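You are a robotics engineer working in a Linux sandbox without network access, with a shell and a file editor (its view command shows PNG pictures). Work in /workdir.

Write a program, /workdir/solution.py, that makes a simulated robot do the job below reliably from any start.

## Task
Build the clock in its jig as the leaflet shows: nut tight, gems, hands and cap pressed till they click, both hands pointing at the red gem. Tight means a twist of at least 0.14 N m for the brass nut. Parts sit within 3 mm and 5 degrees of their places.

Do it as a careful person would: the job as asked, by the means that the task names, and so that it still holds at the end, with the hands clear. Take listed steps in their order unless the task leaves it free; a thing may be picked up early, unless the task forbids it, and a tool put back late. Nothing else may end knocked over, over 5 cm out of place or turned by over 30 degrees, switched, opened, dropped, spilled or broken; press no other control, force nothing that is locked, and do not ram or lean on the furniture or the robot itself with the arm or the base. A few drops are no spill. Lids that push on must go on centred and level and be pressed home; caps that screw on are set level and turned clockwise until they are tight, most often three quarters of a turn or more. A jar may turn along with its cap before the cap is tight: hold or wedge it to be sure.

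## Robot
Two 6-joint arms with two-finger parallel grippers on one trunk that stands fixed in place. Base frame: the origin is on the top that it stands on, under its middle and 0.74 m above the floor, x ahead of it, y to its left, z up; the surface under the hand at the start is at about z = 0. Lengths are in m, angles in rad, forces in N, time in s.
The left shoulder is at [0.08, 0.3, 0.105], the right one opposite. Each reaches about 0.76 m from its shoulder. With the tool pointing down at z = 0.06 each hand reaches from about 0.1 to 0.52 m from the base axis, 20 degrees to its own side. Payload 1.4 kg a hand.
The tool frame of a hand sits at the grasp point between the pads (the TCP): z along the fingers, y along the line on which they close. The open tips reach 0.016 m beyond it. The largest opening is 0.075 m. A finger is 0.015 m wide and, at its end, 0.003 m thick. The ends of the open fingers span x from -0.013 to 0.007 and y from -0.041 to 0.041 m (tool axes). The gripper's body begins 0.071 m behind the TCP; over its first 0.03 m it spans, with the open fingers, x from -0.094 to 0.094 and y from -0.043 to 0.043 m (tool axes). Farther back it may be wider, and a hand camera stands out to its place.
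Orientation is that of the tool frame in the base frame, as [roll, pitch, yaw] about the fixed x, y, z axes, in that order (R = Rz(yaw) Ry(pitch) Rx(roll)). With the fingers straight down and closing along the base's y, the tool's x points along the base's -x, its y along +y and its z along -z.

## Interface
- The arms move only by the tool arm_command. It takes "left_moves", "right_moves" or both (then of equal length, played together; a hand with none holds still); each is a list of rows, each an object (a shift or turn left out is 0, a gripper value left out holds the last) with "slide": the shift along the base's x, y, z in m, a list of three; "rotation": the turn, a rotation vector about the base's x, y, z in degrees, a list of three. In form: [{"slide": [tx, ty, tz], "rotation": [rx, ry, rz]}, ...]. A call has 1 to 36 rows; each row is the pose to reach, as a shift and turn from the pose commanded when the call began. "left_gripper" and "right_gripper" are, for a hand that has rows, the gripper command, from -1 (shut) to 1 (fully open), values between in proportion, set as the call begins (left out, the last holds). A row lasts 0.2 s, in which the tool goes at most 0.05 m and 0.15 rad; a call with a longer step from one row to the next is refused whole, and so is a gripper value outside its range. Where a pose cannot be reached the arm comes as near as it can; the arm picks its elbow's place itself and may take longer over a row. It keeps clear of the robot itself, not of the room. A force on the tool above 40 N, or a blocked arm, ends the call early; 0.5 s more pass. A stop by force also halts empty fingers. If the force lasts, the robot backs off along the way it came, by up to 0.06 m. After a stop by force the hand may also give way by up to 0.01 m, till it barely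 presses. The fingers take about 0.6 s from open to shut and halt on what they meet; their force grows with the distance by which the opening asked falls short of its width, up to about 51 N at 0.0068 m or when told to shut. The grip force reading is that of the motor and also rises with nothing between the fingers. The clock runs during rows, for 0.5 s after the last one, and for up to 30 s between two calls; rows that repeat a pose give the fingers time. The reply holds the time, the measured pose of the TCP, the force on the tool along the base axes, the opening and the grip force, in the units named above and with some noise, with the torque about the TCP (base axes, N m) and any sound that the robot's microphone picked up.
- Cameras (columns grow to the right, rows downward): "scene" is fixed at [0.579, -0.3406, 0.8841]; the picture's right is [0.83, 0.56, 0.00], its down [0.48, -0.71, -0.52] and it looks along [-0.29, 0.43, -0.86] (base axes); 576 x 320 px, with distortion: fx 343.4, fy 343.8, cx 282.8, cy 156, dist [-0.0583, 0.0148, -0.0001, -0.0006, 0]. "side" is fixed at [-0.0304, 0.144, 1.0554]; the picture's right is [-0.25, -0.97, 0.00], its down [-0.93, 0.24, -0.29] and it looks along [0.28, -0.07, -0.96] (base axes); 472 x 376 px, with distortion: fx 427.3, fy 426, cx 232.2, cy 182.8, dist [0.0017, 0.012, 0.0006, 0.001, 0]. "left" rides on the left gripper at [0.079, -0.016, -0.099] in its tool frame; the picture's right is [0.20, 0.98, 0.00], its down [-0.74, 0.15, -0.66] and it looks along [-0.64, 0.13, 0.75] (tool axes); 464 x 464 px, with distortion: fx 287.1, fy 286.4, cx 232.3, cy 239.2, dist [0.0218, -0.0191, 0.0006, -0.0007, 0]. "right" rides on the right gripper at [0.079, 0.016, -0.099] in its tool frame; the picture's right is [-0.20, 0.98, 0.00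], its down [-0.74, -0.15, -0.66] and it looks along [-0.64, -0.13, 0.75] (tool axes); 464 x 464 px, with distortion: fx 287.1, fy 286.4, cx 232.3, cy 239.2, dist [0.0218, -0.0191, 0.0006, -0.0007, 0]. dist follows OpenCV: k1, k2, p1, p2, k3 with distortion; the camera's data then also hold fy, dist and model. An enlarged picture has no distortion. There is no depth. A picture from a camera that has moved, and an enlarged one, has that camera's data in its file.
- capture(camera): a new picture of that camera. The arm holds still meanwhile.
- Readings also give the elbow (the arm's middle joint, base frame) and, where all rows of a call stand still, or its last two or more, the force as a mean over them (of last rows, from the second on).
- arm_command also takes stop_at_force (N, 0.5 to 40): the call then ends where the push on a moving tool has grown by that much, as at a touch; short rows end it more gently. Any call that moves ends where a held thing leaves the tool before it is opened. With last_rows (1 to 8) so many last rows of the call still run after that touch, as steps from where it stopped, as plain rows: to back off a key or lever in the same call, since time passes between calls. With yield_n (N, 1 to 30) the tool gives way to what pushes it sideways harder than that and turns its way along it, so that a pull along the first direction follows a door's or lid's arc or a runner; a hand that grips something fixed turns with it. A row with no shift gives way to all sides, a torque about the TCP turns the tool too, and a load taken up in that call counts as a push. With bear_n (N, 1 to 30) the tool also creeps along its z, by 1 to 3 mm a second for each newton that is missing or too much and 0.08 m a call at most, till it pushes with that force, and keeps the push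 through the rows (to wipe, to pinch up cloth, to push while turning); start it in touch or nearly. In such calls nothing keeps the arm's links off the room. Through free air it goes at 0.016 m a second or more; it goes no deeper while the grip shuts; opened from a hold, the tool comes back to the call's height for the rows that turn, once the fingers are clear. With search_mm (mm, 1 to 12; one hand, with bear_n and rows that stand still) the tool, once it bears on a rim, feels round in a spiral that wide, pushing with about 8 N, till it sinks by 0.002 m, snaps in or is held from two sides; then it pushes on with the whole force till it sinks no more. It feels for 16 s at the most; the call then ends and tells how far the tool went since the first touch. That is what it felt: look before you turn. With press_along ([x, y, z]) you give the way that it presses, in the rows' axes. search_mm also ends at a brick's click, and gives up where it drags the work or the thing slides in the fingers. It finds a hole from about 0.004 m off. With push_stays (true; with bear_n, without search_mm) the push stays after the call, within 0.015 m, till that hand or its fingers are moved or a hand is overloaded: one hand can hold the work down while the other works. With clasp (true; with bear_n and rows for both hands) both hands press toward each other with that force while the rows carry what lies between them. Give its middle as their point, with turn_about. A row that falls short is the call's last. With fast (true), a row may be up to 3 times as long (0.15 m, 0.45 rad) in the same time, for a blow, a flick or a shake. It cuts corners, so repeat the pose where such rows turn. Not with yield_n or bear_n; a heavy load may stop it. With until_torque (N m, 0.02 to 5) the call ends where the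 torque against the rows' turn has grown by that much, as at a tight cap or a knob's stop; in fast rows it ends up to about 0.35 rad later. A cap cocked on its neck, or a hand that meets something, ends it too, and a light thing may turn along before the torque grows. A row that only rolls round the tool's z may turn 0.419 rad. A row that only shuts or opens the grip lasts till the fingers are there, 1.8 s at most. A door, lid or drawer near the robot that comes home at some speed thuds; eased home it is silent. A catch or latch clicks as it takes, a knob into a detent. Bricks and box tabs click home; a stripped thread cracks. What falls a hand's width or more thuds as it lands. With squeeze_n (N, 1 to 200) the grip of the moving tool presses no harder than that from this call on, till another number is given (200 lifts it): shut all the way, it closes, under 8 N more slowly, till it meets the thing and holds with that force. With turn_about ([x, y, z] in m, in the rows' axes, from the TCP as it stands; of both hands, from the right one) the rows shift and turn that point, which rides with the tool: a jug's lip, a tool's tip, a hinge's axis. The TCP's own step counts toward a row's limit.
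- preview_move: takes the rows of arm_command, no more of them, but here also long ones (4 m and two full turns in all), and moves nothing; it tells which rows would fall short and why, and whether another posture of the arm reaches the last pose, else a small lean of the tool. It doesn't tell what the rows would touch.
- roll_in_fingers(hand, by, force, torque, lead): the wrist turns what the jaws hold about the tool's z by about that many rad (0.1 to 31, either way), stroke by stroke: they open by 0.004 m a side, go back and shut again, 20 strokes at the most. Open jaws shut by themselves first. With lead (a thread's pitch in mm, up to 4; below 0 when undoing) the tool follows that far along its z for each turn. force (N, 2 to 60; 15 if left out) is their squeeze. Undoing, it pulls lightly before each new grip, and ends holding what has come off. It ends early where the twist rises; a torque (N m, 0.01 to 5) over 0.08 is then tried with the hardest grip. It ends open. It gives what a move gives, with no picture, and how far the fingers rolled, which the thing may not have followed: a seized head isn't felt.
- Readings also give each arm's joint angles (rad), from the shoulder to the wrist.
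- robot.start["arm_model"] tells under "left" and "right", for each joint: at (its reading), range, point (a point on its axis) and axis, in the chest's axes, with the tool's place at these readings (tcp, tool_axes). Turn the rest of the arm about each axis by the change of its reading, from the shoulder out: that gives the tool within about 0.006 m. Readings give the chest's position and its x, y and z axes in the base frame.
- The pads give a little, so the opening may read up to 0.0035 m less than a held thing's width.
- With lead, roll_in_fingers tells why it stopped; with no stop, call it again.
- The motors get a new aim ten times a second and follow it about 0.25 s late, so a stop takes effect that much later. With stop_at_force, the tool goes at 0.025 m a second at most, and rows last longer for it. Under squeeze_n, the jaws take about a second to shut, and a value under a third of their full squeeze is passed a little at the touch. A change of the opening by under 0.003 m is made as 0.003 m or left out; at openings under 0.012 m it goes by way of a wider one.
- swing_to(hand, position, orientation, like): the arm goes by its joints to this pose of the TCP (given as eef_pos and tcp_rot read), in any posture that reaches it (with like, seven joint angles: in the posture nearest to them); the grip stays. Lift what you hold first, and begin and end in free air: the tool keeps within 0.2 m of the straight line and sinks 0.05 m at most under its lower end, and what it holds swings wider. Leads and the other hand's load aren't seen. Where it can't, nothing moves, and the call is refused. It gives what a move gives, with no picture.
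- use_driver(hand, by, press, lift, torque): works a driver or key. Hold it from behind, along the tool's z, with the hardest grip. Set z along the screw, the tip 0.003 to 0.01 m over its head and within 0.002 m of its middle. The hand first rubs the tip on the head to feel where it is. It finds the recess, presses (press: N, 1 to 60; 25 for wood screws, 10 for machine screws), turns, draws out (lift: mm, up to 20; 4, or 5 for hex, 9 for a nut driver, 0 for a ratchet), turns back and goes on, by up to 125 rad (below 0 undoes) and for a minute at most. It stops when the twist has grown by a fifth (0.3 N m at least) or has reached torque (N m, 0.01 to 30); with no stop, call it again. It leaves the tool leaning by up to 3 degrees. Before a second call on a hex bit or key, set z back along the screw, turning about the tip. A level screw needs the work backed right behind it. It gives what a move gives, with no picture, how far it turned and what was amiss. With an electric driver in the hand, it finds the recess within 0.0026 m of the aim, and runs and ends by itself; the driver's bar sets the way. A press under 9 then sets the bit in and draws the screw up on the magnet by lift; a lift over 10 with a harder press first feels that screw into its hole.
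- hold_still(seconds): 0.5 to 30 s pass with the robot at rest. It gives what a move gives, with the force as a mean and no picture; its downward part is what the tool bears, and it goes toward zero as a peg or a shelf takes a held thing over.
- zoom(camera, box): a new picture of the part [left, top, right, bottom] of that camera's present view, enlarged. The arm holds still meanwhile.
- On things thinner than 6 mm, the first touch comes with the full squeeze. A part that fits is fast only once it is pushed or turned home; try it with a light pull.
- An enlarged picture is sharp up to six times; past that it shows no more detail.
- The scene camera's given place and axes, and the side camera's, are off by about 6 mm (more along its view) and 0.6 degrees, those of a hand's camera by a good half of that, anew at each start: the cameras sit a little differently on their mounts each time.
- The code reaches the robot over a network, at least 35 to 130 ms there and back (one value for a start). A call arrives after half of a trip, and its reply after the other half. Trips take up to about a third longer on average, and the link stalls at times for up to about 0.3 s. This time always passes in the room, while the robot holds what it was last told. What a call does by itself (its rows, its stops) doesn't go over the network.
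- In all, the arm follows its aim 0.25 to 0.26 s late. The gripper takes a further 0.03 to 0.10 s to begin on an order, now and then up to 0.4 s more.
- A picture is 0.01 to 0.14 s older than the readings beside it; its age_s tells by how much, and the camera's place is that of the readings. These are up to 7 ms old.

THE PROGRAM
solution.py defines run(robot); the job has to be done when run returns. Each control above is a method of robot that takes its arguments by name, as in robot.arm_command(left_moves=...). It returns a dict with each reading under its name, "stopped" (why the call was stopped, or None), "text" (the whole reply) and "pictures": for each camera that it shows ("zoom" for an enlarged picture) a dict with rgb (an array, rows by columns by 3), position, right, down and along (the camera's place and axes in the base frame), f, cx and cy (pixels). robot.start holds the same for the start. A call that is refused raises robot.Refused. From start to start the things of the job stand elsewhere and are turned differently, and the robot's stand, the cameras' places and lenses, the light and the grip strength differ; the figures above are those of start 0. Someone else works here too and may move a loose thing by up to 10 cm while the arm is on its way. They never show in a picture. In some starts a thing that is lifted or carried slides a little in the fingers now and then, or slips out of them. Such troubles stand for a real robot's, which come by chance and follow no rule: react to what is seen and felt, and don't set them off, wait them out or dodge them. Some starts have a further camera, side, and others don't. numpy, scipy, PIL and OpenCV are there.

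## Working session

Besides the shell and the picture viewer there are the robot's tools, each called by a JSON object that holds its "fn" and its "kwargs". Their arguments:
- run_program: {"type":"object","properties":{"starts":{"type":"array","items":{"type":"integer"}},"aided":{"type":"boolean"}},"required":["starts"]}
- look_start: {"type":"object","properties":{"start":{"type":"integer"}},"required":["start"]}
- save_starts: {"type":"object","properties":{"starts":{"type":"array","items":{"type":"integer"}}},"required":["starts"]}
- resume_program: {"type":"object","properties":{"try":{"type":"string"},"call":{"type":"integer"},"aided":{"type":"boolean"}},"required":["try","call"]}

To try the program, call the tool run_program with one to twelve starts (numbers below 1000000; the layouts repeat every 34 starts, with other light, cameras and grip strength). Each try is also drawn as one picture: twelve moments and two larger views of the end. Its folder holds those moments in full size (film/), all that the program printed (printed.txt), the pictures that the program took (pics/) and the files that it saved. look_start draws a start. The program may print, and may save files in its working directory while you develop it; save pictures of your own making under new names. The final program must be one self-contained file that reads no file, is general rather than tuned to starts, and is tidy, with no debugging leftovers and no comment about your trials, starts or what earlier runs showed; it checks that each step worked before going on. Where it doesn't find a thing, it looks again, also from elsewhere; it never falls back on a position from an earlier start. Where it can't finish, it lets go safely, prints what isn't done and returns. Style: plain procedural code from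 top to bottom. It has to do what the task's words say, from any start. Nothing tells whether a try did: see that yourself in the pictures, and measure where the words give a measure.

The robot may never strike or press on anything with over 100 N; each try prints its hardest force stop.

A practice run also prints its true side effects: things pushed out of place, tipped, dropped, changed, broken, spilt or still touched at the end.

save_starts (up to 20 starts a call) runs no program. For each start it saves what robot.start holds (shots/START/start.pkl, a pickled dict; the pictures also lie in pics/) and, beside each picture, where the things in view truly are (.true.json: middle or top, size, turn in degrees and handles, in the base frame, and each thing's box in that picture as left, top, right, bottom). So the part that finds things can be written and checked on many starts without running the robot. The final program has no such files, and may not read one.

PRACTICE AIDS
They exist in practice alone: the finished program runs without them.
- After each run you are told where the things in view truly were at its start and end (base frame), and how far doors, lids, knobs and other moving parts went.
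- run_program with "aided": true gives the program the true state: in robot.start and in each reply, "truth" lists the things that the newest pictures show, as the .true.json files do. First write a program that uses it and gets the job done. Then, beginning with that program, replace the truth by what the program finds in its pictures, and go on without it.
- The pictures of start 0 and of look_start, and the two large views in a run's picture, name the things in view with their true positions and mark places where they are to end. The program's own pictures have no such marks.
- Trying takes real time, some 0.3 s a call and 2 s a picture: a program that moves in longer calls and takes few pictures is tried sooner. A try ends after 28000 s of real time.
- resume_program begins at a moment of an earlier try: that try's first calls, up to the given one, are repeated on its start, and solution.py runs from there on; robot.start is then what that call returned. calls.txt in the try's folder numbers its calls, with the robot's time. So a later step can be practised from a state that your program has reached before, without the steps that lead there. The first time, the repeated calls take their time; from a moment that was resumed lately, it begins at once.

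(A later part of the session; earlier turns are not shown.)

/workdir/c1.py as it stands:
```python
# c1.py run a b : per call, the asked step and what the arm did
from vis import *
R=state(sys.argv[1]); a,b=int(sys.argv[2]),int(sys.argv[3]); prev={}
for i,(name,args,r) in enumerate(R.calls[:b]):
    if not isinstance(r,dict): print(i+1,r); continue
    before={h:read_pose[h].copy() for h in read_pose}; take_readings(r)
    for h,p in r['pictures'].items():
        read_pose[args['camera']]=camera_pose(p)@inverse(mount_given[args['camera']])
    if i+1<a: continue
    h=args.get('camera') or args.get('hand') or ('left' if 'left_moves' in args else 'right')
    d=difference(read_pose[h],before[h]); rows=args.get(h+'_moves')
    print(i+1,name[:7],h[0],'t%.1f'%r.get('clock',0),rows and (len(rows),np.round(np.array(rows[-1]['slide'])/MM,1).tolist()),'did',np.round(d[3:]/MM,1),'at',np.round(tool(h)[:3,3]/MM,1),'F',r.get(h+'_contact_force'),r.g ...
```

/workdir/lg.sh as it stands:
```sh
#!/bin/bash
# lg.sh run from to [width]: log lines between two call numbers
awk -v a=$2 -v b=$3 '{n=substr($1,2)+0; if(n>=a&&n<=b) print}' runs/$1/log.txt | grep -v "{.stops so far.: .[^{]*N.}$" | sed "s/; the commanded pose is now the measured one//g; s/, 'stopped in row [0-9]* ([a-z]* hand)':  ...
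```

```bash
cd /workdir; a=$(grep "INJECT" runs/057_start184/log.txt | cut -c2- | cut -d' ' -f1); ./lg.sh 057_start184 $((a-8)) $((a+26)) 170; echo; ./lg.sh 057_start178 40 110 170 | grep -v "plate \|preview\|survey"
```

```text
[188 475s] in hand steel washer q 0.68 s 0.61 r[0.1,-0.3,-0.5] s[0.7,-0.2,-1.1] [7.8,0.3,7.5]
[188 475s] off [-2.5,4.5,42.5] 0.4
[190 477s] host dial q 0.58 r[-0.0,-0.1,-0.2] s[-0.1,-0.8,0.1]
[191 477s] in hand steel washer q 0.68 s 0.61 r[-0.3,0.1,-0.4] s[0.1,-0.0,-0.2] [7.9,0.2,7.4]
[191 477s] off [0.4,0.9,40.5] 0.46
[193 480s] onto [0.5,-1.2,36.6]
[196 484s] onto [-0.0,1.2,33.9]
[196 484s] INJECT stray
[197 486s] ring [-3.0,5.0,28.2]
[198 488s] ring [-0.6,1.6,24.8]
[199 490s] ring [-0.3,-0.0,19.3]
[200 493s] ring [-1.1,0.3,12.7]
[201 493s] in hand steel washer q 0.74 s 0.6 r[-0.2,0.3,-0.2] s[-0.3,0.1,0.5] [7.6,0.3,7.9]
[201 493s] ring at [-0.8,-0.1,12.3] 0.44
[204 496s] host dial q 0.62 r[-0.1,0.0,-0.2] s[-0.2,-0.5,0.6]
[205 496s] lies steel washer (-0.5 0.5 0.1 y3.0 t3.9) 0.33 -0.75
[211 504s] pressed on top [3.1,-5.9,5.1] [0.5,-0.7,2.9]
[215 510s] host dial q 0.6 r[0.1,0.1,-0.0] s[-0.7,0.2,-0.5]
[216 510s] lies steel washer (1.2 -1.3 -2.4 y10.6 t7.8) 0.36 -0.64
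[218 512s] plate tray False 0.89 r[0.2,0.0,0.5] s[1.5,1.6,-1.2]
[218 512s] plate board False 0.92 r[-0.5,0.4,-1.0] s[6.7,2.6,-1.0]
[218 514s] search ['steel washer'] [320.0,125.5,43.9] 1 []
[220 517s] plate tray False 0.88 r[0.2,-0.2,-0.3] s[-0.6,-2.8,-1.8]
[220 517s] plate board False 0.92 r[0.0,-0.3,0.1] s[-4.1,-1.2,2.2]
[220 518s] search ['steel washer'] [360.0,85.5,43.9] 1 []
[222 521s] plate tray False 0.77 r[-0.7,0.3,-0.2] s[0.8,-0.9,-2.9]
[222 521s] plate board False 0.93 r[0.0,0.1,-0.0] s[-0.3,0.8,1.1]
[222 521s] search ['steel washer'] [240.0,125.5,43.9] 1 []

[48 190s] plan movement (161.3 475.4 0.1 y2.1 t0.2) left (161.6 475.4 35.1 y-162.9 t179.8) lean 0.0 direct True rough False 0.06 gap 28.0
[51 194s] inspect failed movement None
[52 196s] inspect failed movement None
[54 201s] search ['movement'] [160.0,487.3,0.0] 1 [('movement','(73.2 507.4 0.3 y1.7 t0.5)')]
[59 206s] plan movement (73.2 507.4 0.3 y1.7 t0.5) left (73.6 507.7 35.3 y-133.3 t179.5) lean 0.0 direct True rough False 0.08 gap 28.0
[62 212s] inspect left movement (73.2 508.5 0.7 y1.5 t0.6) q 0.79 s 0.81 moved [-0.0,0.7,0.5] sunk -0.4
[65 217s] arrived True r[-0.0,-0.1,0.1] s[0.4,0.0,0.5]
[66 219s] gap movement 7 6.7
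[67 220s] gap movement 200 6.7
[69 222s] in hand movement q 0.73 s 0.75 r[0.3,0.1,-0.2] s[0.1,-0.1,-0.5] [-0.3,0.0,8.8]
[71 228s]   > arm_command {} {'stopped': 'stopped in row 4 (left hand): the force on the tool passed its limit at 45 N (the readings are from after the stop)'}
[71 228s] TROUBLE movement stopped in row 4 (left hand): the force on the tool passed its limit at 45 N (the readings are from after the stop)
[75 235s]   > arm_command {} {'stopped': 'stopped in row 4 (left hand): the force on the tool passed its limit at 45 N (the readings are from after the stop)'}
[75 235s] TROUBLE movement stopped in row 4 (left hand): the force on the tool passed its limit at 45 N (the readings are from after the stop)
[77 237s] lay (149.7 20.1 34.0 y152.8 t180.0) (149.9 19.9 0.2 y-72.1 t0.4)
[78 242s] TROUBLE movement the movement has slid down in the fingers
[80 246s] lay (139.9 -19.8 54.0 y134.0 t180.0) (139.8 -20.0 0.2 y-90.9 t0.4)
[82 251s] in hand movement q 0.2 s -0.1 r[0.3,2.5,1.3] s[0.4,-0.2,2.5] [-0.9,-0.1,31.4]
[84 255s] laid r[0.4,-0.1,-0.2] s[-1.1,1.0,4.0] (138.8 -18.6 4.2 y-91.1 t0.5) [-0.3,2.1,0.1]
[87 259s] inspect left movement (139.7 -19.5 -0.4 y-126.0 t0.1) q 0.76 s 0.77 moved [0.7,-0.7,-4.6] sunk 0.46
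[91 265s] plan movement (139.7 -19.5 0.0 y-126.0 t0.1) left (139.7 -19.7 35.0 y99.0 t179.9) lean 0.0 direct True rough False 0.05 gap 28.0
[95 272s] inspect left movement (141.5 -19.4 -1.0 y-125.8 t0.3) q 0.78 s 0.81 moved [1.8,0.2,-1.0] sunk 1.18
[98 276s] arrived True r[0.1,0.1,0.1] s[-0.5,-0.7,0.6]
[99 277s] gap movement 7 6.5
[100 278s] gap movement 200 6.5
[102 280s] in hand movement q 0.69 s 0.71 r[0.0,-0.0,-0.5] s[-0.6,0.0,-0.4] [-1.1,0.0,8.4]
[104 285s] host base q 0.51 r[0.2,0.3,0.5] s[0.5,-0.3,-0.3]
[105 286s] in hand movement q 0.74 s 0.7 r[-0.1,-0.7,-0.1] s[0.2,0.0,2.2] [-0.6,-0.0,10.6]
[105 286s] off [1.4,2.1,30.5] 1.1
[107 289s] onto [-0.1,-0.6,22.9]
[108 292s] sunk to [-0.3,0.1,3.0] [0.0,0.1,0.3]
```

```bash
cd /workdir && for d in runs/057*; do echo $d $(grep -A7 INJECT $d/log.txt | grep "ring\|TROUBLE" | cut -d' ' -f3- | tr -d ' ' | cut -c1-40 | tr '\n' ' '); grep "\] aim\|lies hour\|lies minute" $d/log.txt | cut -d' ' -f3- | tr '\n' '|' | sed 's/, /,/g' | cut -c1-420; echo; done; cat m1.py
```

```text
runs/057_start154 ring[-3.6,1.6,27.9] ring[-1.7,-0.6,25.2] ring[0.5,-0.4,19.2] ring[0.5,-1.2,11.8] ringat[0.6,-1.2,11.6]0.36
aim -0.53 [-0.2,0.3,1.3]|lies hour hand (-0.4 0.5 0.5 y-0.5 t0.4) 0.58 -0.1|aim 0.3 [-0.4,0.8,1.9]|lies minute hand (-0.6 0.5 1.3 y0.4 t1.5) 0.67 0.48|

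runs/057_start158 ring[-2.1,3.0,27.6] ring[-1.0,1.1,26.4] ring[-0.3,-0.5,18.4] ring[0.0,-0.7,13.4] ringat[0.3,-0.8,13.1]0.71
aim 2.68 [0.2,0.6,0.7]|aim 0.61 [-0.1,0.5,1.0]|lies hour hand (0.6 0.9 -0.6 y-2.2 t0.5) 0.5 -0.17|aim -0.65 [-0.0,0.4,1.2]|lies minute hand (-0.5 0.6 1.0 y-0.5 t1.7) 0.65 0.46|

runs/057_start167 ring[-3.1,2.3,27.7] ring[-0.0,0.4,25.7] ring[0.6,0.0,19.3] ring[1.5,0.4,12.7] ringat[1.6,0.4,12.5]0.19
aim 0.08 [-1.0,0.6,2.7]|lies hour hand (-1.0 0.8 1.8 y0.1 t1.8) 0.56 0.17|aim 0.47 [-0.8,0.4,2.0]|lies minute hand (-1.0 0.4 1.8 y0.6 t1.9) 0.66 0.47|

runs/057_start178 ring[-2.8,2.1,28.1] ring[-1.0,0.3,25.3] ring[0.5,0.6,20.3] ring[-0.8,0.6,12.7] ringat[-0.9,0.6,12.9]0.79
aim 0.55 [-0.7,0.2,6.8]|lies hour hand (-0.6 -0.4 1.0 y0.5 t1.2) 0.65 0.16|aim 0.24 [0.2,-0.7,1.2]|lies minute hand (-0.3 -0.6 0.6 y0.3 t1.4) 0.59 0.49|

runs/057_start181 ring[-3.0,4.0,30.7] TROUBLEinset_inthesteelwasherhascomedown TROUBLEsteelwasherthesteelwasherhascomed
aim -0.31 [0.5,-0.6,0.6]|lies hour hand (-0.4 -0.4 0.6 y-0.5 t2.9) 0.57 0.15|aim 0.22 [-0.1,-0.4,1.3]|lies minute hand (0.0 -0.7 0.0 y0.3 t0.8) 0.65 0.42|

runs/057_start183 ring[-3.2,1.4,27.3] ring[-0.3,1.3,22.8] ring[0.1,-0.7,18.6] ring[-0.3,-0.2,14.2] ringat[-0.2,-0.2,14.1]0.24
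aim 0.27 [-0.4,0.3,2.5]|lies hour hand (-0.2 0.7 0.5 y0.3 t0.8) 0.53 0.2|aim 0.4 [-0.5,0.9,1.9]|lies minute hand (-0.5 0.6 1.1 y0.5 t1.0) 0.69 0.42|

runs/057_start184 ring[-3.0,5.0,28.2] ring[-0.6,1.6,24.8] ring[-0.3,-0.0,19.3] ring[-1.1,0.3,12.7] ringat[-0.8,-0.1,12.3]0.44

runs/057_start77 ring[-3.6,-0.8,30.9] ring[-0.5,0.0,26.0] ring[-0.7,-0.5,19.6] ring[0.7,0.8,14.7] ringat[0.5,0.8,14.8]0.74
aim 0.24 [-0.8,-0.4,3.0]|lies hour hand (-0.4 -0.3 0.7 y-0.1 t2.6) 0.57 0.11|aim 0.15 [-0.9,-0.4,2.6]|lies minute hand (0.1 -0.6 0.0 y0.3 t0.4) 0.61 0.48|

# m1.py run "[calls]" [size] [cols]: raw pictures
from vis import *
R=state(sys.argv[1]); ims=[]; sz=int(sys.argv[3]) if len(sys.argv)>3 else 320
for n in eval(sys.argv[2],{'P':pictures_of(R)}):
    v=view_at(R,n); ims.append(text(cv2.resize(draw(v,[]),(sz,sz),interpolation=cv2.INTER_AREA),f'{n} {v.camera[0]}'))
mont(ims,'v/a.png',int(sys.argv[4]) if len(sys.argv)>4 else 5)
```

```bash
cd /workdir && python3 m1.py 057_start184 "[191,201,204,205,215,216,218,220]" 380 4; python3 c1.py 057_start184 196 212 | cut -c1-200;  python3 c1.py 057_start178 68 78 q | cut -c1-260
```

```text
196 arm_com l t429.3 (4, [-2.0, 0.7, -4.6]) did [-2.5  1.7 -4.8] at [326.6 124.5  88.7] F [0.6, -0.6, 1.2]   q 
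197 arm_com l t430.7 (4, [-3.0, 1.2, -4.8]) did [-4.4  1.6 -5.9] at [322.2 126.2  83. ] F [2.3, -2.3, 0.6]   q 
198 arm_com l t432.1 (4, [5.0, -2.7, -3.9]) did [ 3.6 -1.6 -3.1] at [325.8 124.6  79.7] F [0.4, -0.5, 1.2]   q 
199 arm_com l t433.5 (4, [1.4, -1.2, -5.8]) did [ 1.2 -1.4 -5.5] at [327.  123.3  74.2] F [-0.3, 0.4, 0.9]   q 
200 arm_com l t434.9 (4, [0.3, 0.1, -6.3]) did [-0.8 -0.3 -6.7] at [326.2 123.1  67.5] F [0.1, 0.2, 1.1]   q 
201 zoom l t0.0 None did [ 0.4  0.5 -0. ] at [326.6 123.6  67.5] F None   q 
202 arm_com l t436.2 (3, [0.0, 0.0, 0.0]) did [ 0.9 -0.5  0.1] at [327.5 123.1  67.6] F [-0.5, 0.6, 0.7]  {'squeeze_n': 200, 'left_gripper': -0.17333333333333334} q 
203 arm_com l t437.8 (5, [-0.1, 0.4, 30.0]) did [ 2.4 -1.5 30.6] at [330.  121.1  98. ] F [0.5, -0.5, -1.7]   q 
204 capture l t0.0 None did [ 0.2  0.3 -0.3] at [330.2 121.4  97.7] F None   q 
205 zoom l t0.0 None did [-0.  0. -0.] at [330.2 121.4  97.7] F None   q 
206 arm_com l t439.5 (3, [0.0, 0.0, 0.0]) did [-0.9  0.2  0.9] at [329.3 121.6  98.6] F [2.4, -1.8, 0.3]  {'squeeze_n': 200, 'left_gripper': -0.6533333333333333} q 
207 arm_com l t440.9 (4, [-7.7, 4.5, -17.6]) did [ -9.5   5.5 -20. ] at [319.8 127.5  78.9] F [1.6, -1.4, 0.6]   q 
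208 arm_com l t442.1 (3, [1.8, -1.0, 2.4]) did [2.  0.2 1.2] at [321.7 127.6  80. ] F [0.5, 0.6, -0.7]   q 
209 arm_com l t443.3 (3, [-0.2, -1.4, -8.8]) did [ 1.  -1.3 -6.1] at [322.8 126.4  73.7] F [0.8, -0.5, 1.0]   q 
210 arm_com l t444.5 (3, [-1.2, -0.1, -2.7]) did [-1.1  0.1 -2.1] at [321.7 126.5  71.6] F [0.0, -0.6, 0.9]   q 
211 arm_com l t447.0 (10, [0.0, 0.0, 0.0]) did [ 5.1 -3.3 -5.1] at [326.8 123.2  66.1] F [0.5, -0.7, 2.9]  {'bear_n': 3, 'press_along': [0, 0, -1]} q 
212 arm_com l t448.6 (5, [0.0, 0.0, 0.0]) did [ 0.   0.1 -0.2] at [326.8 123.3  65.9] F [0.4, 0.0, 2.3]  {'bear_n': 1, 'press_along': [0, 0, -1]} q 
68 arm_com l t182.0 (4, [0.4, -0.4, 22.0]) did [ 1.   0.8 20.4] at [ 73.2 509.5  55.5] F [0.5, 0.6, -1.8]   q [ 1.36 -0.1   2.19  1.01  0.05 -0.61]
69 zoom l t0.0 None did [ 0.4 -0.5  0.1] at [ 73.6 508.9  55.6] F None   q [ 1.36 -0.1   2.19  1.01  0.05 -0.61]
70 arm_com l t187.4 (23, [262.7, -183.0, 23.7]) did [ 262.8 -182.2   34.2] at [332.3 327.3  94.5] F [1.1, 1.1, 24.8]   q [0.17 0.14 1.79 1.19 0.03 0.54]
71 arm_com l t188.6 (4, [-0.5, -0.3, -10.6]) did [-0.3 -2.1  1.6] at [332.1 325.2  96.2] F [1.1, -1.6, 15.0] stopped in row 4 (left hand): the force on the tool passed its limit at 45 N (the readings are from after the stop); the commanded pose is now the meas
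72 arm_com l t190.2 (5, [-0.0, -0.0, 30.0]) did [ 0.7  0.1 23.4] at [332.8 325.4 119.5] F [-1.7, -0.5, -1.6]   q [0.18 0.14 1.7  1.29 0.01 0.55]
73 capture l t0.0 None did [ 0.5 -0.2 -0.2] at [333.2 325.1 119.3] F None   q [0.18 0.14 1.7  1.29 0.01 0.55]
74 arm_com l t193.0 (10, [-0.9, 1.7, -35.6]) did [ -5.4  -1.7 -24.5] at [327.9 323.4  94.9] F [2.1, -0.2, 25.7]   q [0.18 0.14 1.8  1.2  0.   0.54]
75 arm_com l t194.2 (4, [4.0, 3.6, -10.9]) did [ 1.7 -0.8  2.2] at [329.6 322.6  97.1] F [1.0, 0.2, 16.8] stopped in row 4 (left hand): the force on the tool passed its limit at 45 N (the readings are from after the stop); the commanded pose is now the measure
76 arm_com l t195.8 (5, [-0.0, -0.0, 30.0]) did [-0.8  0.  24. ] at [328.8 322.7 121.1] F [-1.0, -0.3, -1.9]   q [0.18 0.14 1.7  1.31 0.   0.55]
77 capture l t0.0 None did [ 0.7 -0.5  0.2] at [329.5 322.1 121.3] F None   q [0.17 0.14 1.7  1.31 0.   0.55]
78 arm_com l t201.3 (23, [-175.4, -306.3, -59.5]) did [-178.8 -305.5  -57.9] at [146.9  20.4  57.9] F [-0.4, 1.2, 4.7]   q [-1.16  0.23  1.82  1.07 -0.01  0.62]
```

View /workdir/v/a.png

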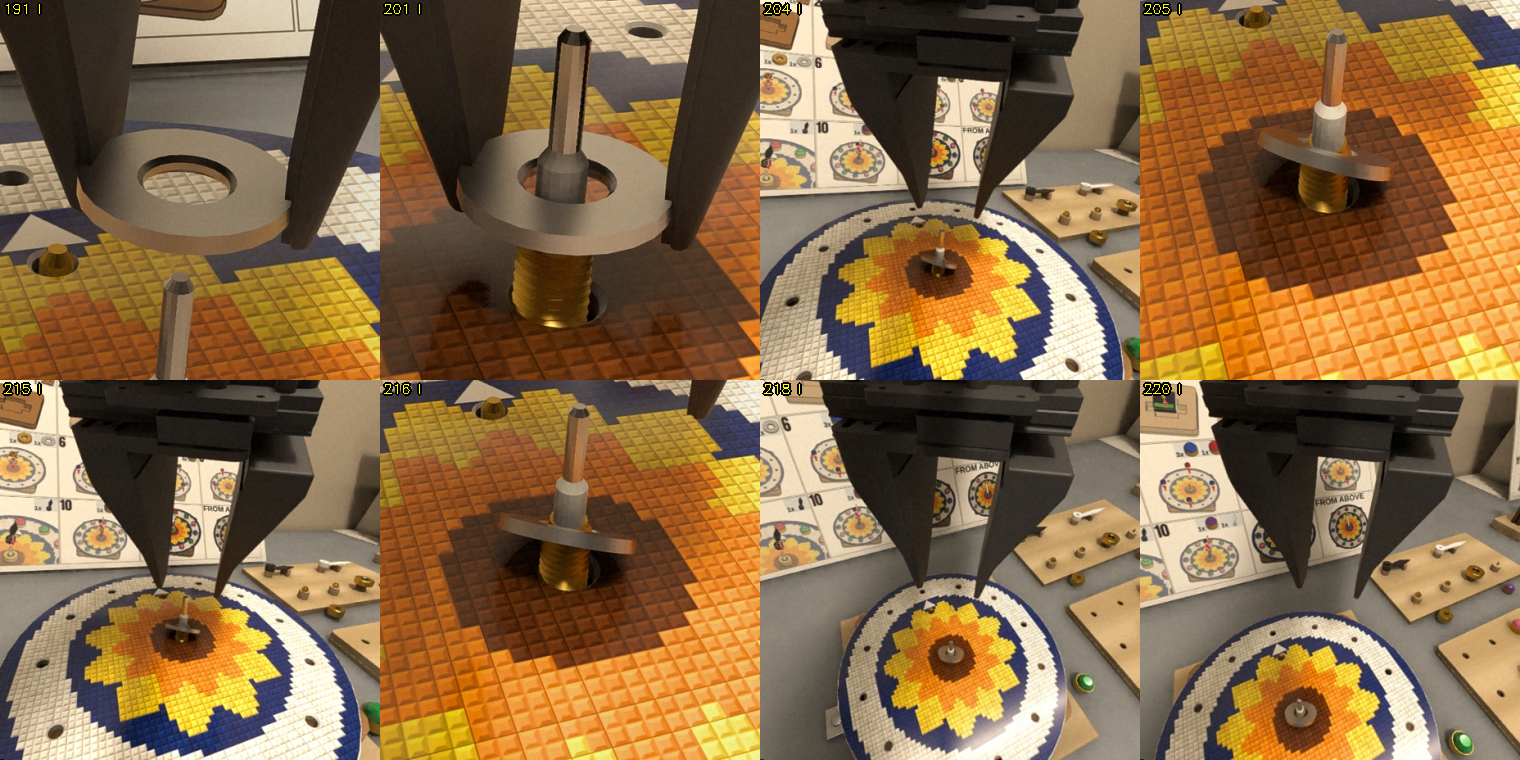

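```bash
cd /workdir && a=$(grep "CHECKPOINT hour" runs/057_start77/log.txt | cut -c2- | cut -d' ' -f1); ./lg.sh 057_start77 $a 640 150 | grep -v "plate \|things \|preview\|search .* \[\]$\|host\|onto" | sed 's/ [0-9]*s\]/]/' | head -100
```

```text
[355] lies hour hand (-0.4 -0.3 0.7 y-0.1 t2.6) 0.57 0.11
[355] CHECKPOINT hour hand
[355] plan minute hand (477.2 -202.0 18.0 y-83.7 t0.2) right (477.2 -201.8 36.8 y-83.7 t179.8) lean 0.0 direct False rough False 1.14 gap 29.0
[360] inspect right minute hand (478.9 -205.2 15.2 y-83.9 t0.5) q 0.76 s 0.69 moved [1.7,-3.2,-2.9] sunk 2.9
[364] arrived True r[-0.0,0.2,-0.0] s[-1.7,-0.2,-0.2]
[365] gap minute hand 7 13.7
[366] gap minute hand 200 12.7
[370] in hand minute hand q 0.72 s 0.59 r[0.9,5.6,0.7] s[-0.4,-0.1,0.8] [-1.0,-0.1,15.2]
[370] lay (181.0 27.6 19.2 y-65.0 t174.0) (180.0 30.1 0.1 y-65.7 t1.1)
[373] in hand minute hand q 0.8 s 0.7 r[0.7,-0.9,-0.1] s[-0.5,-0.1,0.4] [-1.5,-0.2,15.6]
[375] laid r[-0.2,0.1,0.0] s[0.2,-0.5,3.3] (180.0 30.1 3.1 y-65.7 t1.9) [0.3,-0.4,3.5]
[378] inspect right minute hand (179.6 30.9 -0.3 y-65.5 t0.2) q 0.92 s 0.94 moved [-0.4,1.0,-3.4] sunk 0.34
[382] plan minute hand (179.6 30.9 0.0 y-65.5 t0.2) left (179.4 31.3 19.3 y109.5 t174.8) lean 5.0 direct True rough False 0.41 gap 29.0
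[386] inspect left minute hand (181.6 26.8 -1.0 y-65.1 t1.2) q 0.88 s 0.74 moved [2.0,-4.2,-1.0] sunk 1.09
[392] arrived True r[-0.1,-0.2,-0.1] s[0.3,-0.1,1.0]
[393] gap minute hand 7 13.4
[394] gap minute hand 200 12.7
[396] in hand minute hand q 0.87 s 0.51 r[0.4,-0.0,-0.8] s[-0.5,0.3,-0.2] [0.4,0.3,14.0]
[399] in hand minute hand q 0.42 s 0.53 r[-0.2,-0.4,-0.1] s[0.7,-0.1,-1.1] [1.1,0.2,12.9]
[399] TROUBLE in set_in the blade of the minute hand does not show between the fingers True
[399] TROUBLE minute hand the blade of the minute hand does not show between the fingers
[401] lay (209.9 49.8 17.0 y121.0 t175.5) (210.0 50.0 0.0 y-53.7 t0.3)
[404] in hand minute hand q 0.92 s 0.58 r[0.3,0.4,-0.1] s[-0.1,-0.0,0.2] [1.0,0.2,13.1]
[406] laid r[-0.1,0.0,-0.3] s[0.4,-0.4,0.1] (210.4 49.4 -0.1 y-53.9 t0.6) [-0.2,0.8,2.5]
[409] inspect left minute hand (211.4 48.6 -1.2 y-54.0 t1.3) q 0.89 s 0.72 moved [1.0,-0.9,-1.1] sunk 1.38
[413] plan minute hand (211.4 48.6 0.1 y-54.0 t1.3) left (211.5 48.6 19.5 y121.0 t176.2) lean 5.0 direct True rough False 0.41 gap 29.0
[417] inspect left minute hand (212.6 49.3 -1.6 y-53.8 t1.3) q 0.9 s 0.73 moved [1.2,0.7,-1.7] sunk 1.74
[422] arrived True r[0.2,0.1,0.0] s[0.3,0.7,-0.2]
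[423] gap minute hand 7 13.4
[424] gap minute hand 200 12.7
[426] in hand minute hand q 0.92 s 0.64 r[-0.3,-0.1,-1.0] s[-0.2,0.3,-0.5] [0.3,0.3,14.2]
[429] in hand minute hand q 0.47 s 0.56 r[-0.0,0.4,-0.1] s[0.7,-0.1,-1.1] [1.0,0.2,13.1]
[429] off [0.3,0.9,25.4] 0.43
[432] touched at [-0.6,-0.7,2.2] [1.6,-0.9,11.2]
[433] rubbed to [0.3,0.0,2.3] [-1.4,0.1,4.6]
[435] in hand minute hand q 0.62 s 0.57 r[0.7,-0.2,-0.0] s[0.2,-0.0,-0.2] [1.2,0.2,12.9]
[435] aim 0.15 [-0.9,-0.4,2.6]
[436]   > arm_command {'bear_n': 28,} {'heard': 'snap'}
[436] pressed to [-3.1,0.5,-2.6] [-0.1,-0.3,27.8]
[437] relaxed to [-1.2,-0.7,1.3] [-2.3,0.5,5.2]
[442] lies minute hand (0.1 -0.6 0.0 y0.3 t0.4) 0.61 0.48
[442] CHECKPOINT minute hand
[442] plan cap (394.0 -299.3 9.9 y9.0 t124.9) right (393.7 -298.1 21.3 y-150.0 t160.0) lean -20.0 direct False rough True 4.96 gap 30.0
[446] inspect right cap (392.3 -300.9 8.3 y9.0 t124.5) q 0.7 s 0.91 moved [-1.7,-1.6,-1.6] sunk 1.59
[450] arrived True r[0.1,0.1,-0.2] s[-0.3,-0.1,-0.9]
[451] gap cap 7 12.7
[452] gap cap 200 12.0
[454] in hand cap q 0.49 s 0.63 r[5.0,-7.1,-2.3] s[1.4,-0.2,-3.4] [-0.8,-0.6,9.9]
[454] lay (278.1 -81.8 28.7 y135.8 t151.5) (276.6 -82.3 21.9 y-66.6 t124.4)
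[457] in hand cap q 0.7 s 0.74 r[7.4,4.6,-4.5] s[-1.5,1.1,1.2] [-2.0,-0.1,11.0]
[459] laid r[0.7,0.3,-0.2] s[-0.3,2.1,2.0] (277.5 -79.8 22.2 y-68.2 t119.7) [1.5,-0.7,3.2]
[462] inspect right cap (276.3 -79.5 21.4 y-45.3 t125.2) q 0.71 s 0.87 moved [-1.1,0.1,-1.1] sunk 0.55
[462] plan cap (276.3 -79.5 22.0 y-45.3 t125.2) right (270.4 -73.6 31.1 y134.9 t154.8) lean -100.0 direct False rough False 3.7 gap 28.0
[465] inspect right cap (280.7 -82.1 21.4 y-46.0 t126.0) q 0.73 s 0.73 moved [4.4,-2.5,-0.6] sunk 0.65
[469] arrived True r[-0.0,0.3,0.3] s[-1.1,0.5,0.0]
[470] gap cap 7 12.5
[471] gap cap 200 11.8
[473] in hand cap q 0.52 s 0.17 r[-0.2,-0.7,1.2] s[0.4,-0.3,-0.8] [1.6,-0.2,11.2]
[473] lay (317.3 -84.0 29.2 y130.6 t169.5) (317.3 -84.5 18.4 y121.8 t89.8)
[476] in hand cap q 0.84 s 0.78 r[-0.1,3.9,0.2] s[0.1,0.0,0.4] [1.7,-0.1,11.4]
[478] laid r[0.7,0.4,0.2] s[-0.2,0.3,-0.2] (316.9 -83.8 17.8 y127.9 t85.1) [0.6,-0.6,5.0]
[481] inspect right cap (317.7 -83.7 17.0 y90.9 t89.9) q 0.72 s 0.78 moved [0.6,0.1,-1.1] sunk 1.35
[481] plan cap (317.7 -83.7 18.4 y90.9 t89.9) right (311.7 -76.9 29.8 y131.4 t155.1) lean -65.0 direct False rough False 3.28 gap 28.0
[484] inspect right blue gem (334.6 -102.8 10.4 y5.9 t1.0) q 0.73 s 0.79 moved [19.6,-22.1,-4.0] sunk 1.62
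[484] plan gem (507.1 8.0 8.0 y48.9 t90.0) right (502.5 -2.0 18.4 y-114.4 t145.0) lean -55.0 direct False rough False 2.62 gap 31.0
[487] inspect failed gem None
[488] inspect failed gem None
[490] search ['gem','gem'] [520.0,-4.6,0.0] 1 [('gem','(536.0 102.6 10.8 y167.6 t118.0)'),('gem','(504.6 56.5 10.8 y136.7 t118.0)'),('gem','(525
[490] plan gem (504.6 56.5 10.8 y136.7 t118.0) left (502.1 54.1 21.3 y180.0 t150.0) lean 30.0 direct False rough True 4.97 gap 33.0
[496] inspect failed gem None
[497] inspect failed gem None
[499] search ['gem','gem'] [520.0,35.4,0.0] 1 [('gem','(536.0 102.6 10.8 y167.6 t118.0)'),('gem','(525.7 81.8 12.1 y158.3 t134.0)'),('gem','(543
[499] plan gem (530.0 143.9 29.7 y178.0 t118.0) left (532.8 146.7 40.2 y-75.0 t160.0) lean -20.0 direct False rough True 5.16 gap 24.0
[503] inspect failed gem None
[504] inspect left gem (552.5 125.5 18.6 y-165.1 t179.1) q 0.53 s 0.6 moved [19.0,-18.4,-13.2] sunk 3.47
[504] plan gem (519.4 39.7 10.8 y153.9 t118.0) right (520.3 29.3 17.2 y-105.0 t140.0) lean 40.0 direct False rough True 5.37 gap 27.0
[511] inspect failed gem None
[512] inspect failed gem None
[517] search ['gem','gem'] [520.0,35.4,0.0] 1 [('gem','(536.0 102.6 10.8 y167.6 t118.0)'),('gem','(525.7 81.8 12.1 y158.3 t134.0)'),('gem','(543
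[517] plan gem (527.0 55.4 12.1 y-43.4 t134.1) left (519.9 52.4 21.2 y45.0 t145.0) lean -35.0 direct False rough True 5.43 gap 27.0
[520] inspect failed gem None
[521] inspect failed gem None
[523] search ['gem','gem'] [520.0,75.4,0.0] 1 [('gem','(536.0 102.6 10.8 y167.6 t118.0)'),('gem','(525.7 81.8 12.1 y158.3 t134.0)'),('gem','(543
[525] search ['gem','gem'] [440.0,75.4,23.8] 1 [('gem','(536.0 102.6 10.8 y167.6 t118.0)'),('gem','(525.7 81.8 12.1 y158.3 t134.0)'),('gem','(54
[529] search ['gem','gem'] [480.0,-44.6,0.0] 1 [('gem','(536.0 102.6 10.8 y167.6 t118.0)'),('gem','(525.7 81.8 12.1 y158.3 t134.0)'),('gem','(54
[529] plan gem (538.7 254.1 12.1 y-135.9 t134.0) left (532.0 258.5 17.6 y165.0 t140.0) lean 40.0 direct False rough True 5.53 gap 33.0
[535] inspect failed gem None
[536] inspect failed gem None
[538] search ['gem','gem'] [520.0,275.4,0.0] 1 [('gem','(536.0 102.6 10.8 y167.6 t118.0)'),('gem','(525.7 81.8 12.1 y158.3 t134.0)'),('gem','(54
[540] search ['gem','gem'] [480.0,195.4,0.0] 1 [('gem','(536.0 102.6 10.8 y167.6 t118.0)'),('gem','(525.7 81.8 12.1 y158.3 t134.0)'),('gem','(54
[542] search ['gem','gem'] [440.0,275.4,0.0] 1 [('gem','(536.0 102.6 10.8 y167.6 t118.0)'),('gem','(525.7 81.8 12.1 y158.3 t134.0)'),('gem','(54
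[542] plan gem (543.7 222.7 8.0 y-125.7 t90.0) left (536.2 228.5 17.8 y165.0 t140.0) lean 40.0 direct False rough True 5.42 gap 27.0
[545] inspect failed gem None
[546] inspect failed gem None
[548] search ['gem','gem'] [520.0,235.4,0.0] 1 [('gem','(536.0 102.6 10.8 y167.6 t118.0)'),('gem','(525.7 81.8 12.1 y158.3 t134.0)'),('gem','(55
[550] search ['gem','gem'] [480.0,155.4,0.0] 1 [('gem','(536.0 102.6 10.8 y167.6 t118.0)'),('gem','(525.7 81.8 12.1 y158.3 t134.0)'),('gem','(55
[552] search ['gem','gem'] [440.0,235.4,0.0] 1 [('gem','(536.0 102.6 10.8 y167.6 t118.0)'),('gem','(525.7 81.8 12.1 y158.3 t134.0)'),('gem','(55
[552] TROUBLE cap the cap could not be gripped
[554] plan gem (504.0 133.3 9.9 y-117.7 t125.0) left (505.6 139.4 22.1 y90.0 t160.0) lean 20.0 direct False rough True 5.79 gap 33.0
[559] inspect failed gem None
```

```bash
cd /workdir && python3 m1.py 057_start77 "[481,484,487,488,490,496,499,504]" 380 4; cat src/45_small.py
```

```text
# ---------------------------------------------------------------- finding the small parts

GEMS = ("red gem", "blue gem", "green gem", "pink gem", "gem")  # the last is one whose colour does not show
TUMBLING = GEMS + ("cap",)
POINTED = ("movement", "hour hand", "minute hand")
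# The tilts in degrees at which the parts may rest.
SMALL = {**dict.fromkeys(POINTED + ("rubber washer", "steel washer", "nut"), [0]), **dict.fromkeys(GEMS, [0, 31, 90, 118, 134, 180]),
         "cap": [0, 90, 125, 180]}
# The colours by which parts are first spotted, with the least and most square mm of it and the kinds that it may be.
SEEDS = {"label": (150, 1000, ["movement"]), "rubber": (200, 700, ["rubber washer"]), "steel": (100, 500, ["steel washer"]),
         "black": (150, 900, ["hour hand"]), "pale": (150, 900, ["minute hand"]), "purple": (12, 200, ["cap"]),
         **{kind.split()[0]: (12, 300, [kind]) for kind in GEMS[:4]}, "brass": (50, 700, ["nut", "cap", "gem"])}

false_sightings = []
fallen = set()


def waist(kind):
    """The middle of the band by which the part is gripped, in its own frame."""
    return UP * {"movement": 25, "rubber washer": 2, "steel washer": 1}.get(kind, 4) * MM


def centre(thing):
    return placed(thing.T, waist(thing.kind))


def floor_map():
    return height_map([thing for thing in things if thing.kind not in SMALL])


def waist_height(kind, rotation, floor, point):
    """How high the waist of the part is when it rests on the floor near the point."""
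    in_hole = kind in GEMS and rotation[2, 2] > 0.97 and floor > BOARD_TOP + MM and any(
        np.linalg.norm((placed(tray.T, np.array(TRAY_HOLES) * MM) - point)[:, :2], axis=1).min() < 0.015 for tray in all_of("tray"))
    return floor + rotation[2] @ waist(kind) - (0 if in_hole else np.min(corners_of(kind) @ rotation[2]))


def by_waist(kind, rotation, point):
    return pose(rotation, point - rotation @ waist(kind))


def floors_behind(view, kind, point, floors):
    """The heights of the floors on which the part may rest if it lies on the line of sight to the point."""
    def under(point, reach=5 * MM):
        return height_at(floors, point + grid([reach, reach, 0], 5 * MM))

    if kind not in TUMBLING:
        return [np.median(under(point)) if kind == "movement" else under(point).max()]
    if kind == "cap" and abs(height_at(floors, on_plane(view, project(view, point), POST_TOP + 5 * MM)[0]) - POST_TOP) < MM:
        return [POST_TOP]
    met = [floor for floor in np.unique(under(point, 0.03))
           if abs(floor + 7 * MM - point[2]) < 0.026 and floor in under(on_plane(view, project(view, point), floor + 7 * MM))]
    return met or [np.median(under(point))]


def ways_to_rest(view, kind, point, floors, like=None):
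    """The poses in which the part may lie on the line of sight to the point; for a clock hand, turned about like that pose."""
    on_its_rim = [90] if kind in fallen & {"nut", "rubber washer"} else []
    turns = [turn(UP * yaw * DEG) @ turn([0, tilt * DEG, 0]) for tilt in SMALL[kind] + on_its_rim
             for yaw in range(0, 360, 8 if kind in POINTED else 20 if tilt % 180 else 360)]
    if like is not None and "hand" in kind:
        turns = [R for R in turns if abs(wrap(yaw_of(R) - yaw_of(like))) < 20 * DEG]
    return [by_waist(kind, R, on_plane(view, project(view, point), waist_height(kind, R, floor, point))[0])
            for floor in floors_behind(view, kind, point, floors) for R in turns]


def overlay(view, kind, starts, reach):
    """Slides a drawing of each start over the picture. For each: the share of it that its colours fill, and the pose there."""
    middle, span = placed(starts[0], waist(kind)), np.linalg.norm(corners_of(kind) - waist(kind), axis=1).max()
    size = pixel_size(view, middle)
    grain = max(min(span / 26, 1 * MM), reach / 60)
    zoom = size / grain
    half, slide = int(1.3 * span / size * zoom) + 4, int(reach / size * zoom) + 1
    offsets = np.arange(-half - slide, half + slide + 1) / zoom
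    pixels = (project(view, middle) + np.stack(np.meshgrid(offsets, offsets), -1)).astype(np.float32)
    rgb = cv2.remap(cv2.GaussianBlur(view.rgb, (0, 0), 0.4 / min(zoom, 1)), pixels, None, cv2.INTER_LINEAR, borderMode=cv2.BORDER_REPLICATE)
    counts = cv2.remap(open_pixels(view), pixels, None, cv2.INTER_NEAREST)
    colours = sorted({piece.colour for piece in SHAPES[kind]} - {None})
    if counts.any():
        rgb[counts == 0] = np.median(rgb[counts > 0], axis=0)
    window = 2 * [int(0.022 / grain)]
    likes = [likeness(rgb, colour, window) for colour in colours]
    glare = np.clip(rgb.min(-1) - 2, -1, 0)
    if kind in TUMBLING:
        glare = 1.5 * likeness(rgb, "pale", window) * np.clip(4 * rgb.mean(-1) - 4.4, 0, 1) - 1
    votes = [np.clip(4 * (like - min(np.percentile(like * counts, 72 if reach and kind in TUMBLING else 50), 0.5)) - 1, glare, 1) * counts for like in likes]
    results = []
    for T in starts:
        drawing, anchor = np.zeros((2 * half + 1, 2 * half + 1), np.uint8), placed(T, waist(kind))
        from_above = (view.eye - anchor) @ T[:3, 2] > 0
        for piece in SHAPES[kind] if from_above else [piece for piece in SHAPES[kind][::-1] if piece.planes is not None]:
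            corners = ((project(view, placed(T, piece.points)) - project(view, anchor)) * zoom * 0.97 + half) * 16
            cv2.fillConvexPoly(drawing, cv2.convexHull(corners.astype(np.int32)), (colours + [None]).index(piece.colour) + 1, cv2.LINE_8, 4)
        total = 0
        for i, vote in enumerate(votes):
            region = (drawing == i + 1).astype(np.float32)
            ring = cv2.dilate(region, np.ones((5, 5), np.uint8)) - region
            total = total + cv2.matchTemplate(vote, region, cv2.TM_CCORR) - cv2.matchTemplate(np.maximum(vote, 0), ring, cv2.TM_CCORR)
        best = np.array(np.unravel_index(total.argmax(), total.shape)[::-1])
        results.append((total.max(), np.sum((drawing > 0) & (drawing <= len(colours))), shifted(T, view.T[:3, :2] @ (best - slide) * size / zoom)))
    area = max(np.mean([area for _, area, _ in results]), 1)
    return sorted(((total / area, T) for total, _, T in results), key=lambda entry: -entry[0])


def trace(view, kind, starts, reach):
    """Slides the outline of a clock hand over the picture's sharp edges, turning it a little. Gives what overlay gives."""
    turned = [T @ level((0, 0, 0), a * DEG) for T in starts for a in (-2.7, 0, 2.7)]
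    return match(view, SHAPES[kind], turned, grid([reach, reach, 0], 0.8 * MM), 0.8 * MM, 100, contrast)


def grounded(view, found, floors):
    """The found pose, slid along the line of sight onto the likeliest floor."""
    point, R = centre(found), found.T[:3, :3]
    doubt = 2 * MM + 10 * pixel_size(view, point)
    options = []
    for floor in np.unique(height_at(floors, point + grid([0.024, 0.024, 0], 3 * MM))):
        moved = on_plane(view, project(view, point), waist_height(found.kind, R, floor, point))[0]
        over = np.any(height_at(floors, moved + grid([3 * MM, 3 * MM, 0], 3 * MM)) == floor)
        options.append((((moved[2] - point[2]) / doubt) ** 2 + 12 * (not over) - min(floor, 0.05) / (6 * MM), moved))
    return by_waist(found.kind, R, min(options, key=lambda option: option[0])[1])


def fit_small(view, kind, T, slack, reach, axes=np.eye(3), expected=None, size_doubt=0.01, plain=False):
    """Fits the part about its waist; plain: to edges of any colour. The score tells how well its colours fill its outline."""
    offset = pose(None, waist(kind))
    shape = [Record(colour=None if plain else piece.colour, points=piece.points - waist(kind),
                    planes=None if piece.planes is None else piece.planes @ offset) for piece in SHAPES[kind]]
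    found = fit([view], shape, T @ offset, slack, reach, axes, 200, None if expected is None else expected @ offset, size_doubt)
    found.T, found.kind = found.T @ inverse(offset), kind
    found.score = overlay(view, kind, [found.T], 0)[0][0]
    return found


def kind_by_dome(view, T):
    """The kind of the gem at T by the colour of its dome, or "gem" where that is in doubt."""
    dome = np.concatenate([circle(r * MM, z * MM) for r, z in ((7.1, 9.6), (6.2, 11.4), (4.6, 13), (2, 13.4))])
    points = placed(T, dome[~blocked(placed(inverse(T), view.eye), dome, SHAPES["gem"], -0.05 * MM)])
    points = points[in_sight(view, points)]
    rgb = sample(view, project(view, points)[None]) if len(points) else np.ones((1, 1, 3))
    rgb = rgb[likeness(rgb, "jewel") > 0.6]
    if len(rgb) < max(5, 0.3 * len(points)):
        return "gem"
    red, green, blue = np.median(rgb / rgb.max(1, keepdims=True), axis=0)
    if red < max(green, blue):
        return "green gem" if green > blue else "blue gem"
    paleness, doubt = 2 * blue - green - 0.54, 0.11 * np.sin(min(tilt_of(T), np.pi / 2))
    if paleness > doubt or any(thing.fixed for thing in all_of("red gem")):
        return "pink gem"
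    return "red gem" if paleness < -doubt else "gem"


def both_ways_round(view, T, floor):
    """The two poses of the movement on the floor in which its label shows as it does at T."""
    label = SHAPES["movement"][1].points.mean(0)
    seen = on_plane(view, project(view, placed(T, label)), floor + label[2])[0]
    return [level(seen, yaw_of(T) + half) @ pose(None, -label) for half in (0, np.pi)]


def locate(view, kind, starts, reach, floors):
    """The best fit of a resting part that lies within reach of one of these poses, or None. sunk: how far under its floor it seems."""
    sharp = pixel_size(view, starts[0][:3, 3]) < 0.35 * MM
    shiny = sharp and kind in TUMBLING
    ranked = trace(view, kind, starts, reach) if sharp and "hand" in kind else overlay(view, kind, starts, reach)
    if ranked[0][0] < (-0.5 if shiny else 0.12):
        return None
    tilt = 4 * DEG if sharp and kind not in POINTED else 0.5 * DEG
    tries = [(T, tilt, 0.0) for _, T in ranked[:3 if sharp else 1]]
    if kind == "movement":
        tries += [(T, tilt, 0.0) for T in both_ways_round(view, ranked[0][1], starts[0][2, 3])]
    if shiny:
        ranked = overlay(view, kind, ways_to_rest(view, kind, placed(ranked[0][1], waist(kind)), floors), 6 * MM)
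        by_tilt_and_floor = {(round(tilt_of(T), 2), round(placed(inverse(view.T) @ T, waist(kind))[2], 3)): T
                             for score, T in ranked[::-1] if score > ranked[0][0] - 0.5}
        tries = [(T, 0.4 * DEG, 0.0) for T in [ranked[1][1], *by_tilt_and_floor.values()]] + [(ranked[0][1], 6 * DEG, 0.15)]
    fits = [(fit_small(view, kind, T, [free, free, 10 * DEG] + [4 * MM if sharp else 1 * MM] * 3, (2.2 if kind in POINTED else 1.5) * MM,
                       size_doubt=0.005, plain=shiny), handicap) for T, free, handicap in tries]
    found = max(fits, key=lambda entry: entry[0].quality + 0.6 * entry[0].score - entry[1])[0]
    resting = grounded(view, found, floors)
    slack = [0.4 * DEG if shiny else 0.3 * tilt] * 2 + [10 * DEG, 8 * MM, 8 * MM, (2.5 if sharp else 1) * MM]
    found = fit_small(view, kind, found.T if sharp else resting, slack, 1.2 * MM, expected=resting, size_doubt=0.01 if sharp else 0.025, plain=shiny)
    found.sunk = (resting - found.T)[2] @ [*waist(kind), 1]
    if shiny and abs(found.sunk) > 5 * MM:
        found.T, found.sunk, found.quality = resting, 0.0, found.quality - 0.15
    if kind in GEMS:
        found.kind = kind_by_dome(view, found.T)
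    if shiny:
        least, fill = 0.68 if centre(found)[2] > BASE_TOP and found.kind not in GEMS[:4] else 0.5, 0.0
    else:
        least, fill = 0.25 if kind in GEMS[:4] + ("cap",) else 0.55 if "hand" in kind and not sharp else 0.45, 0.15
    return found if found.quality > least and found.score > fill and share_in_sight(view, SHAPES[kind], found.T) > (0.5 if sharp else 0.7) else None


def examine(view, thing, reach, floors):
    """The part that a close view shows within reach of the thing, or None. Gems and the cap may have been taken for each other."""
    kinds = [thing.kind] if thing.kind not in TUMBLING else ["gem"] if all_of("cap") and thing.kind != "cap" else ["gem", "cap"]
    fits = [locate(view, kind, ways_to_rest(view, kind, centre(thing), floors, thing.T), reach, floors) for kind in kinds]
    return max((found for found in fits if found and found.quality > 0.4), key=lambda found: found.quality + 0.5 * found.score, default=None)


def noted_near(view, point, radius):
    """The parts that are noted close to the line of sight to the point. Of the movement in its jig only the shaft counts."""
    ray = unit(point - view.eye)
    return [thing for thing in things if thing.kind in SMALL and any(
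        np.linalg.norm(np.cross(placed(thing.T, piece.points.mean(0)) - view.eye, ray)) < radius
        for piece in SHAPES[thing.kind][2 if thing.fixed and thing.kind == "movement" else 0:])]


def find_small(views, on_clock=()):
    """Notes the parts that the views show, going by the clearest sightings first. Only the given kinds are sought on the clock."""
    def wanted(kinds):
        return [kind for kind in kinds if kind in GEMS or not all_of(kind)]

    floors = floor_map()
    seeds = [(colour == "brass", pixel_size(view, seed) / unit(view.eye - seed)[2], view, kinds, seed) for view in views
             for colour, (least, most, kinds) in SEEDS.items() if wanted(kinds)
             for seed in patches(view, colour, 0.016, least, most) if pixel_size(view, seed) < 1.15 * MM]
    for only_brass, _, view, kinds, seed in sorted(seeds, key=lambda entry: entry[:2]):
        highest = 0.05 if set(kinds) & set(on_clock) else 0.02
        by_leaflet = only_brass and seed[0] > the("base").T[0, 3] + 0.16
        if by_leaflet or height_at(floors, seed) > highest or noted_near(view, seed, 11 * MM) and kinds != ["movement"]:
            continue
        fits = [locate(view, kind, ways_to_rest(view, kind, seed, floors), 0.036 if kind in POINTED else 0.007, floors) for kind in wanted(kinds)]
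        found = max(filter(None, fits), key=lambda found: found.quality + found.score, default=None)
        if found and found.kind == "movement":
            for shaft_taken_for_a_part in noted_near(view, centre(found), 12 * MM):
                forget(shaft_taken_for_a_part)
        if not found or found.T[2, 3] > highest + 0.015 or noted_near(view, centre(found), 9 * MM):
            continue
        mistaken = sum(np.linalg.norm(centre(found) - place) < 0.012 for place in false_sightings) > 1
        if not mistaken and (found.quality > 0.38 or found.T[2, 3] < 0.035):
            note("gem" if only_brass and found.kind == "cap" else found.kind, shifted(found.T, found.sunk * UP))
```

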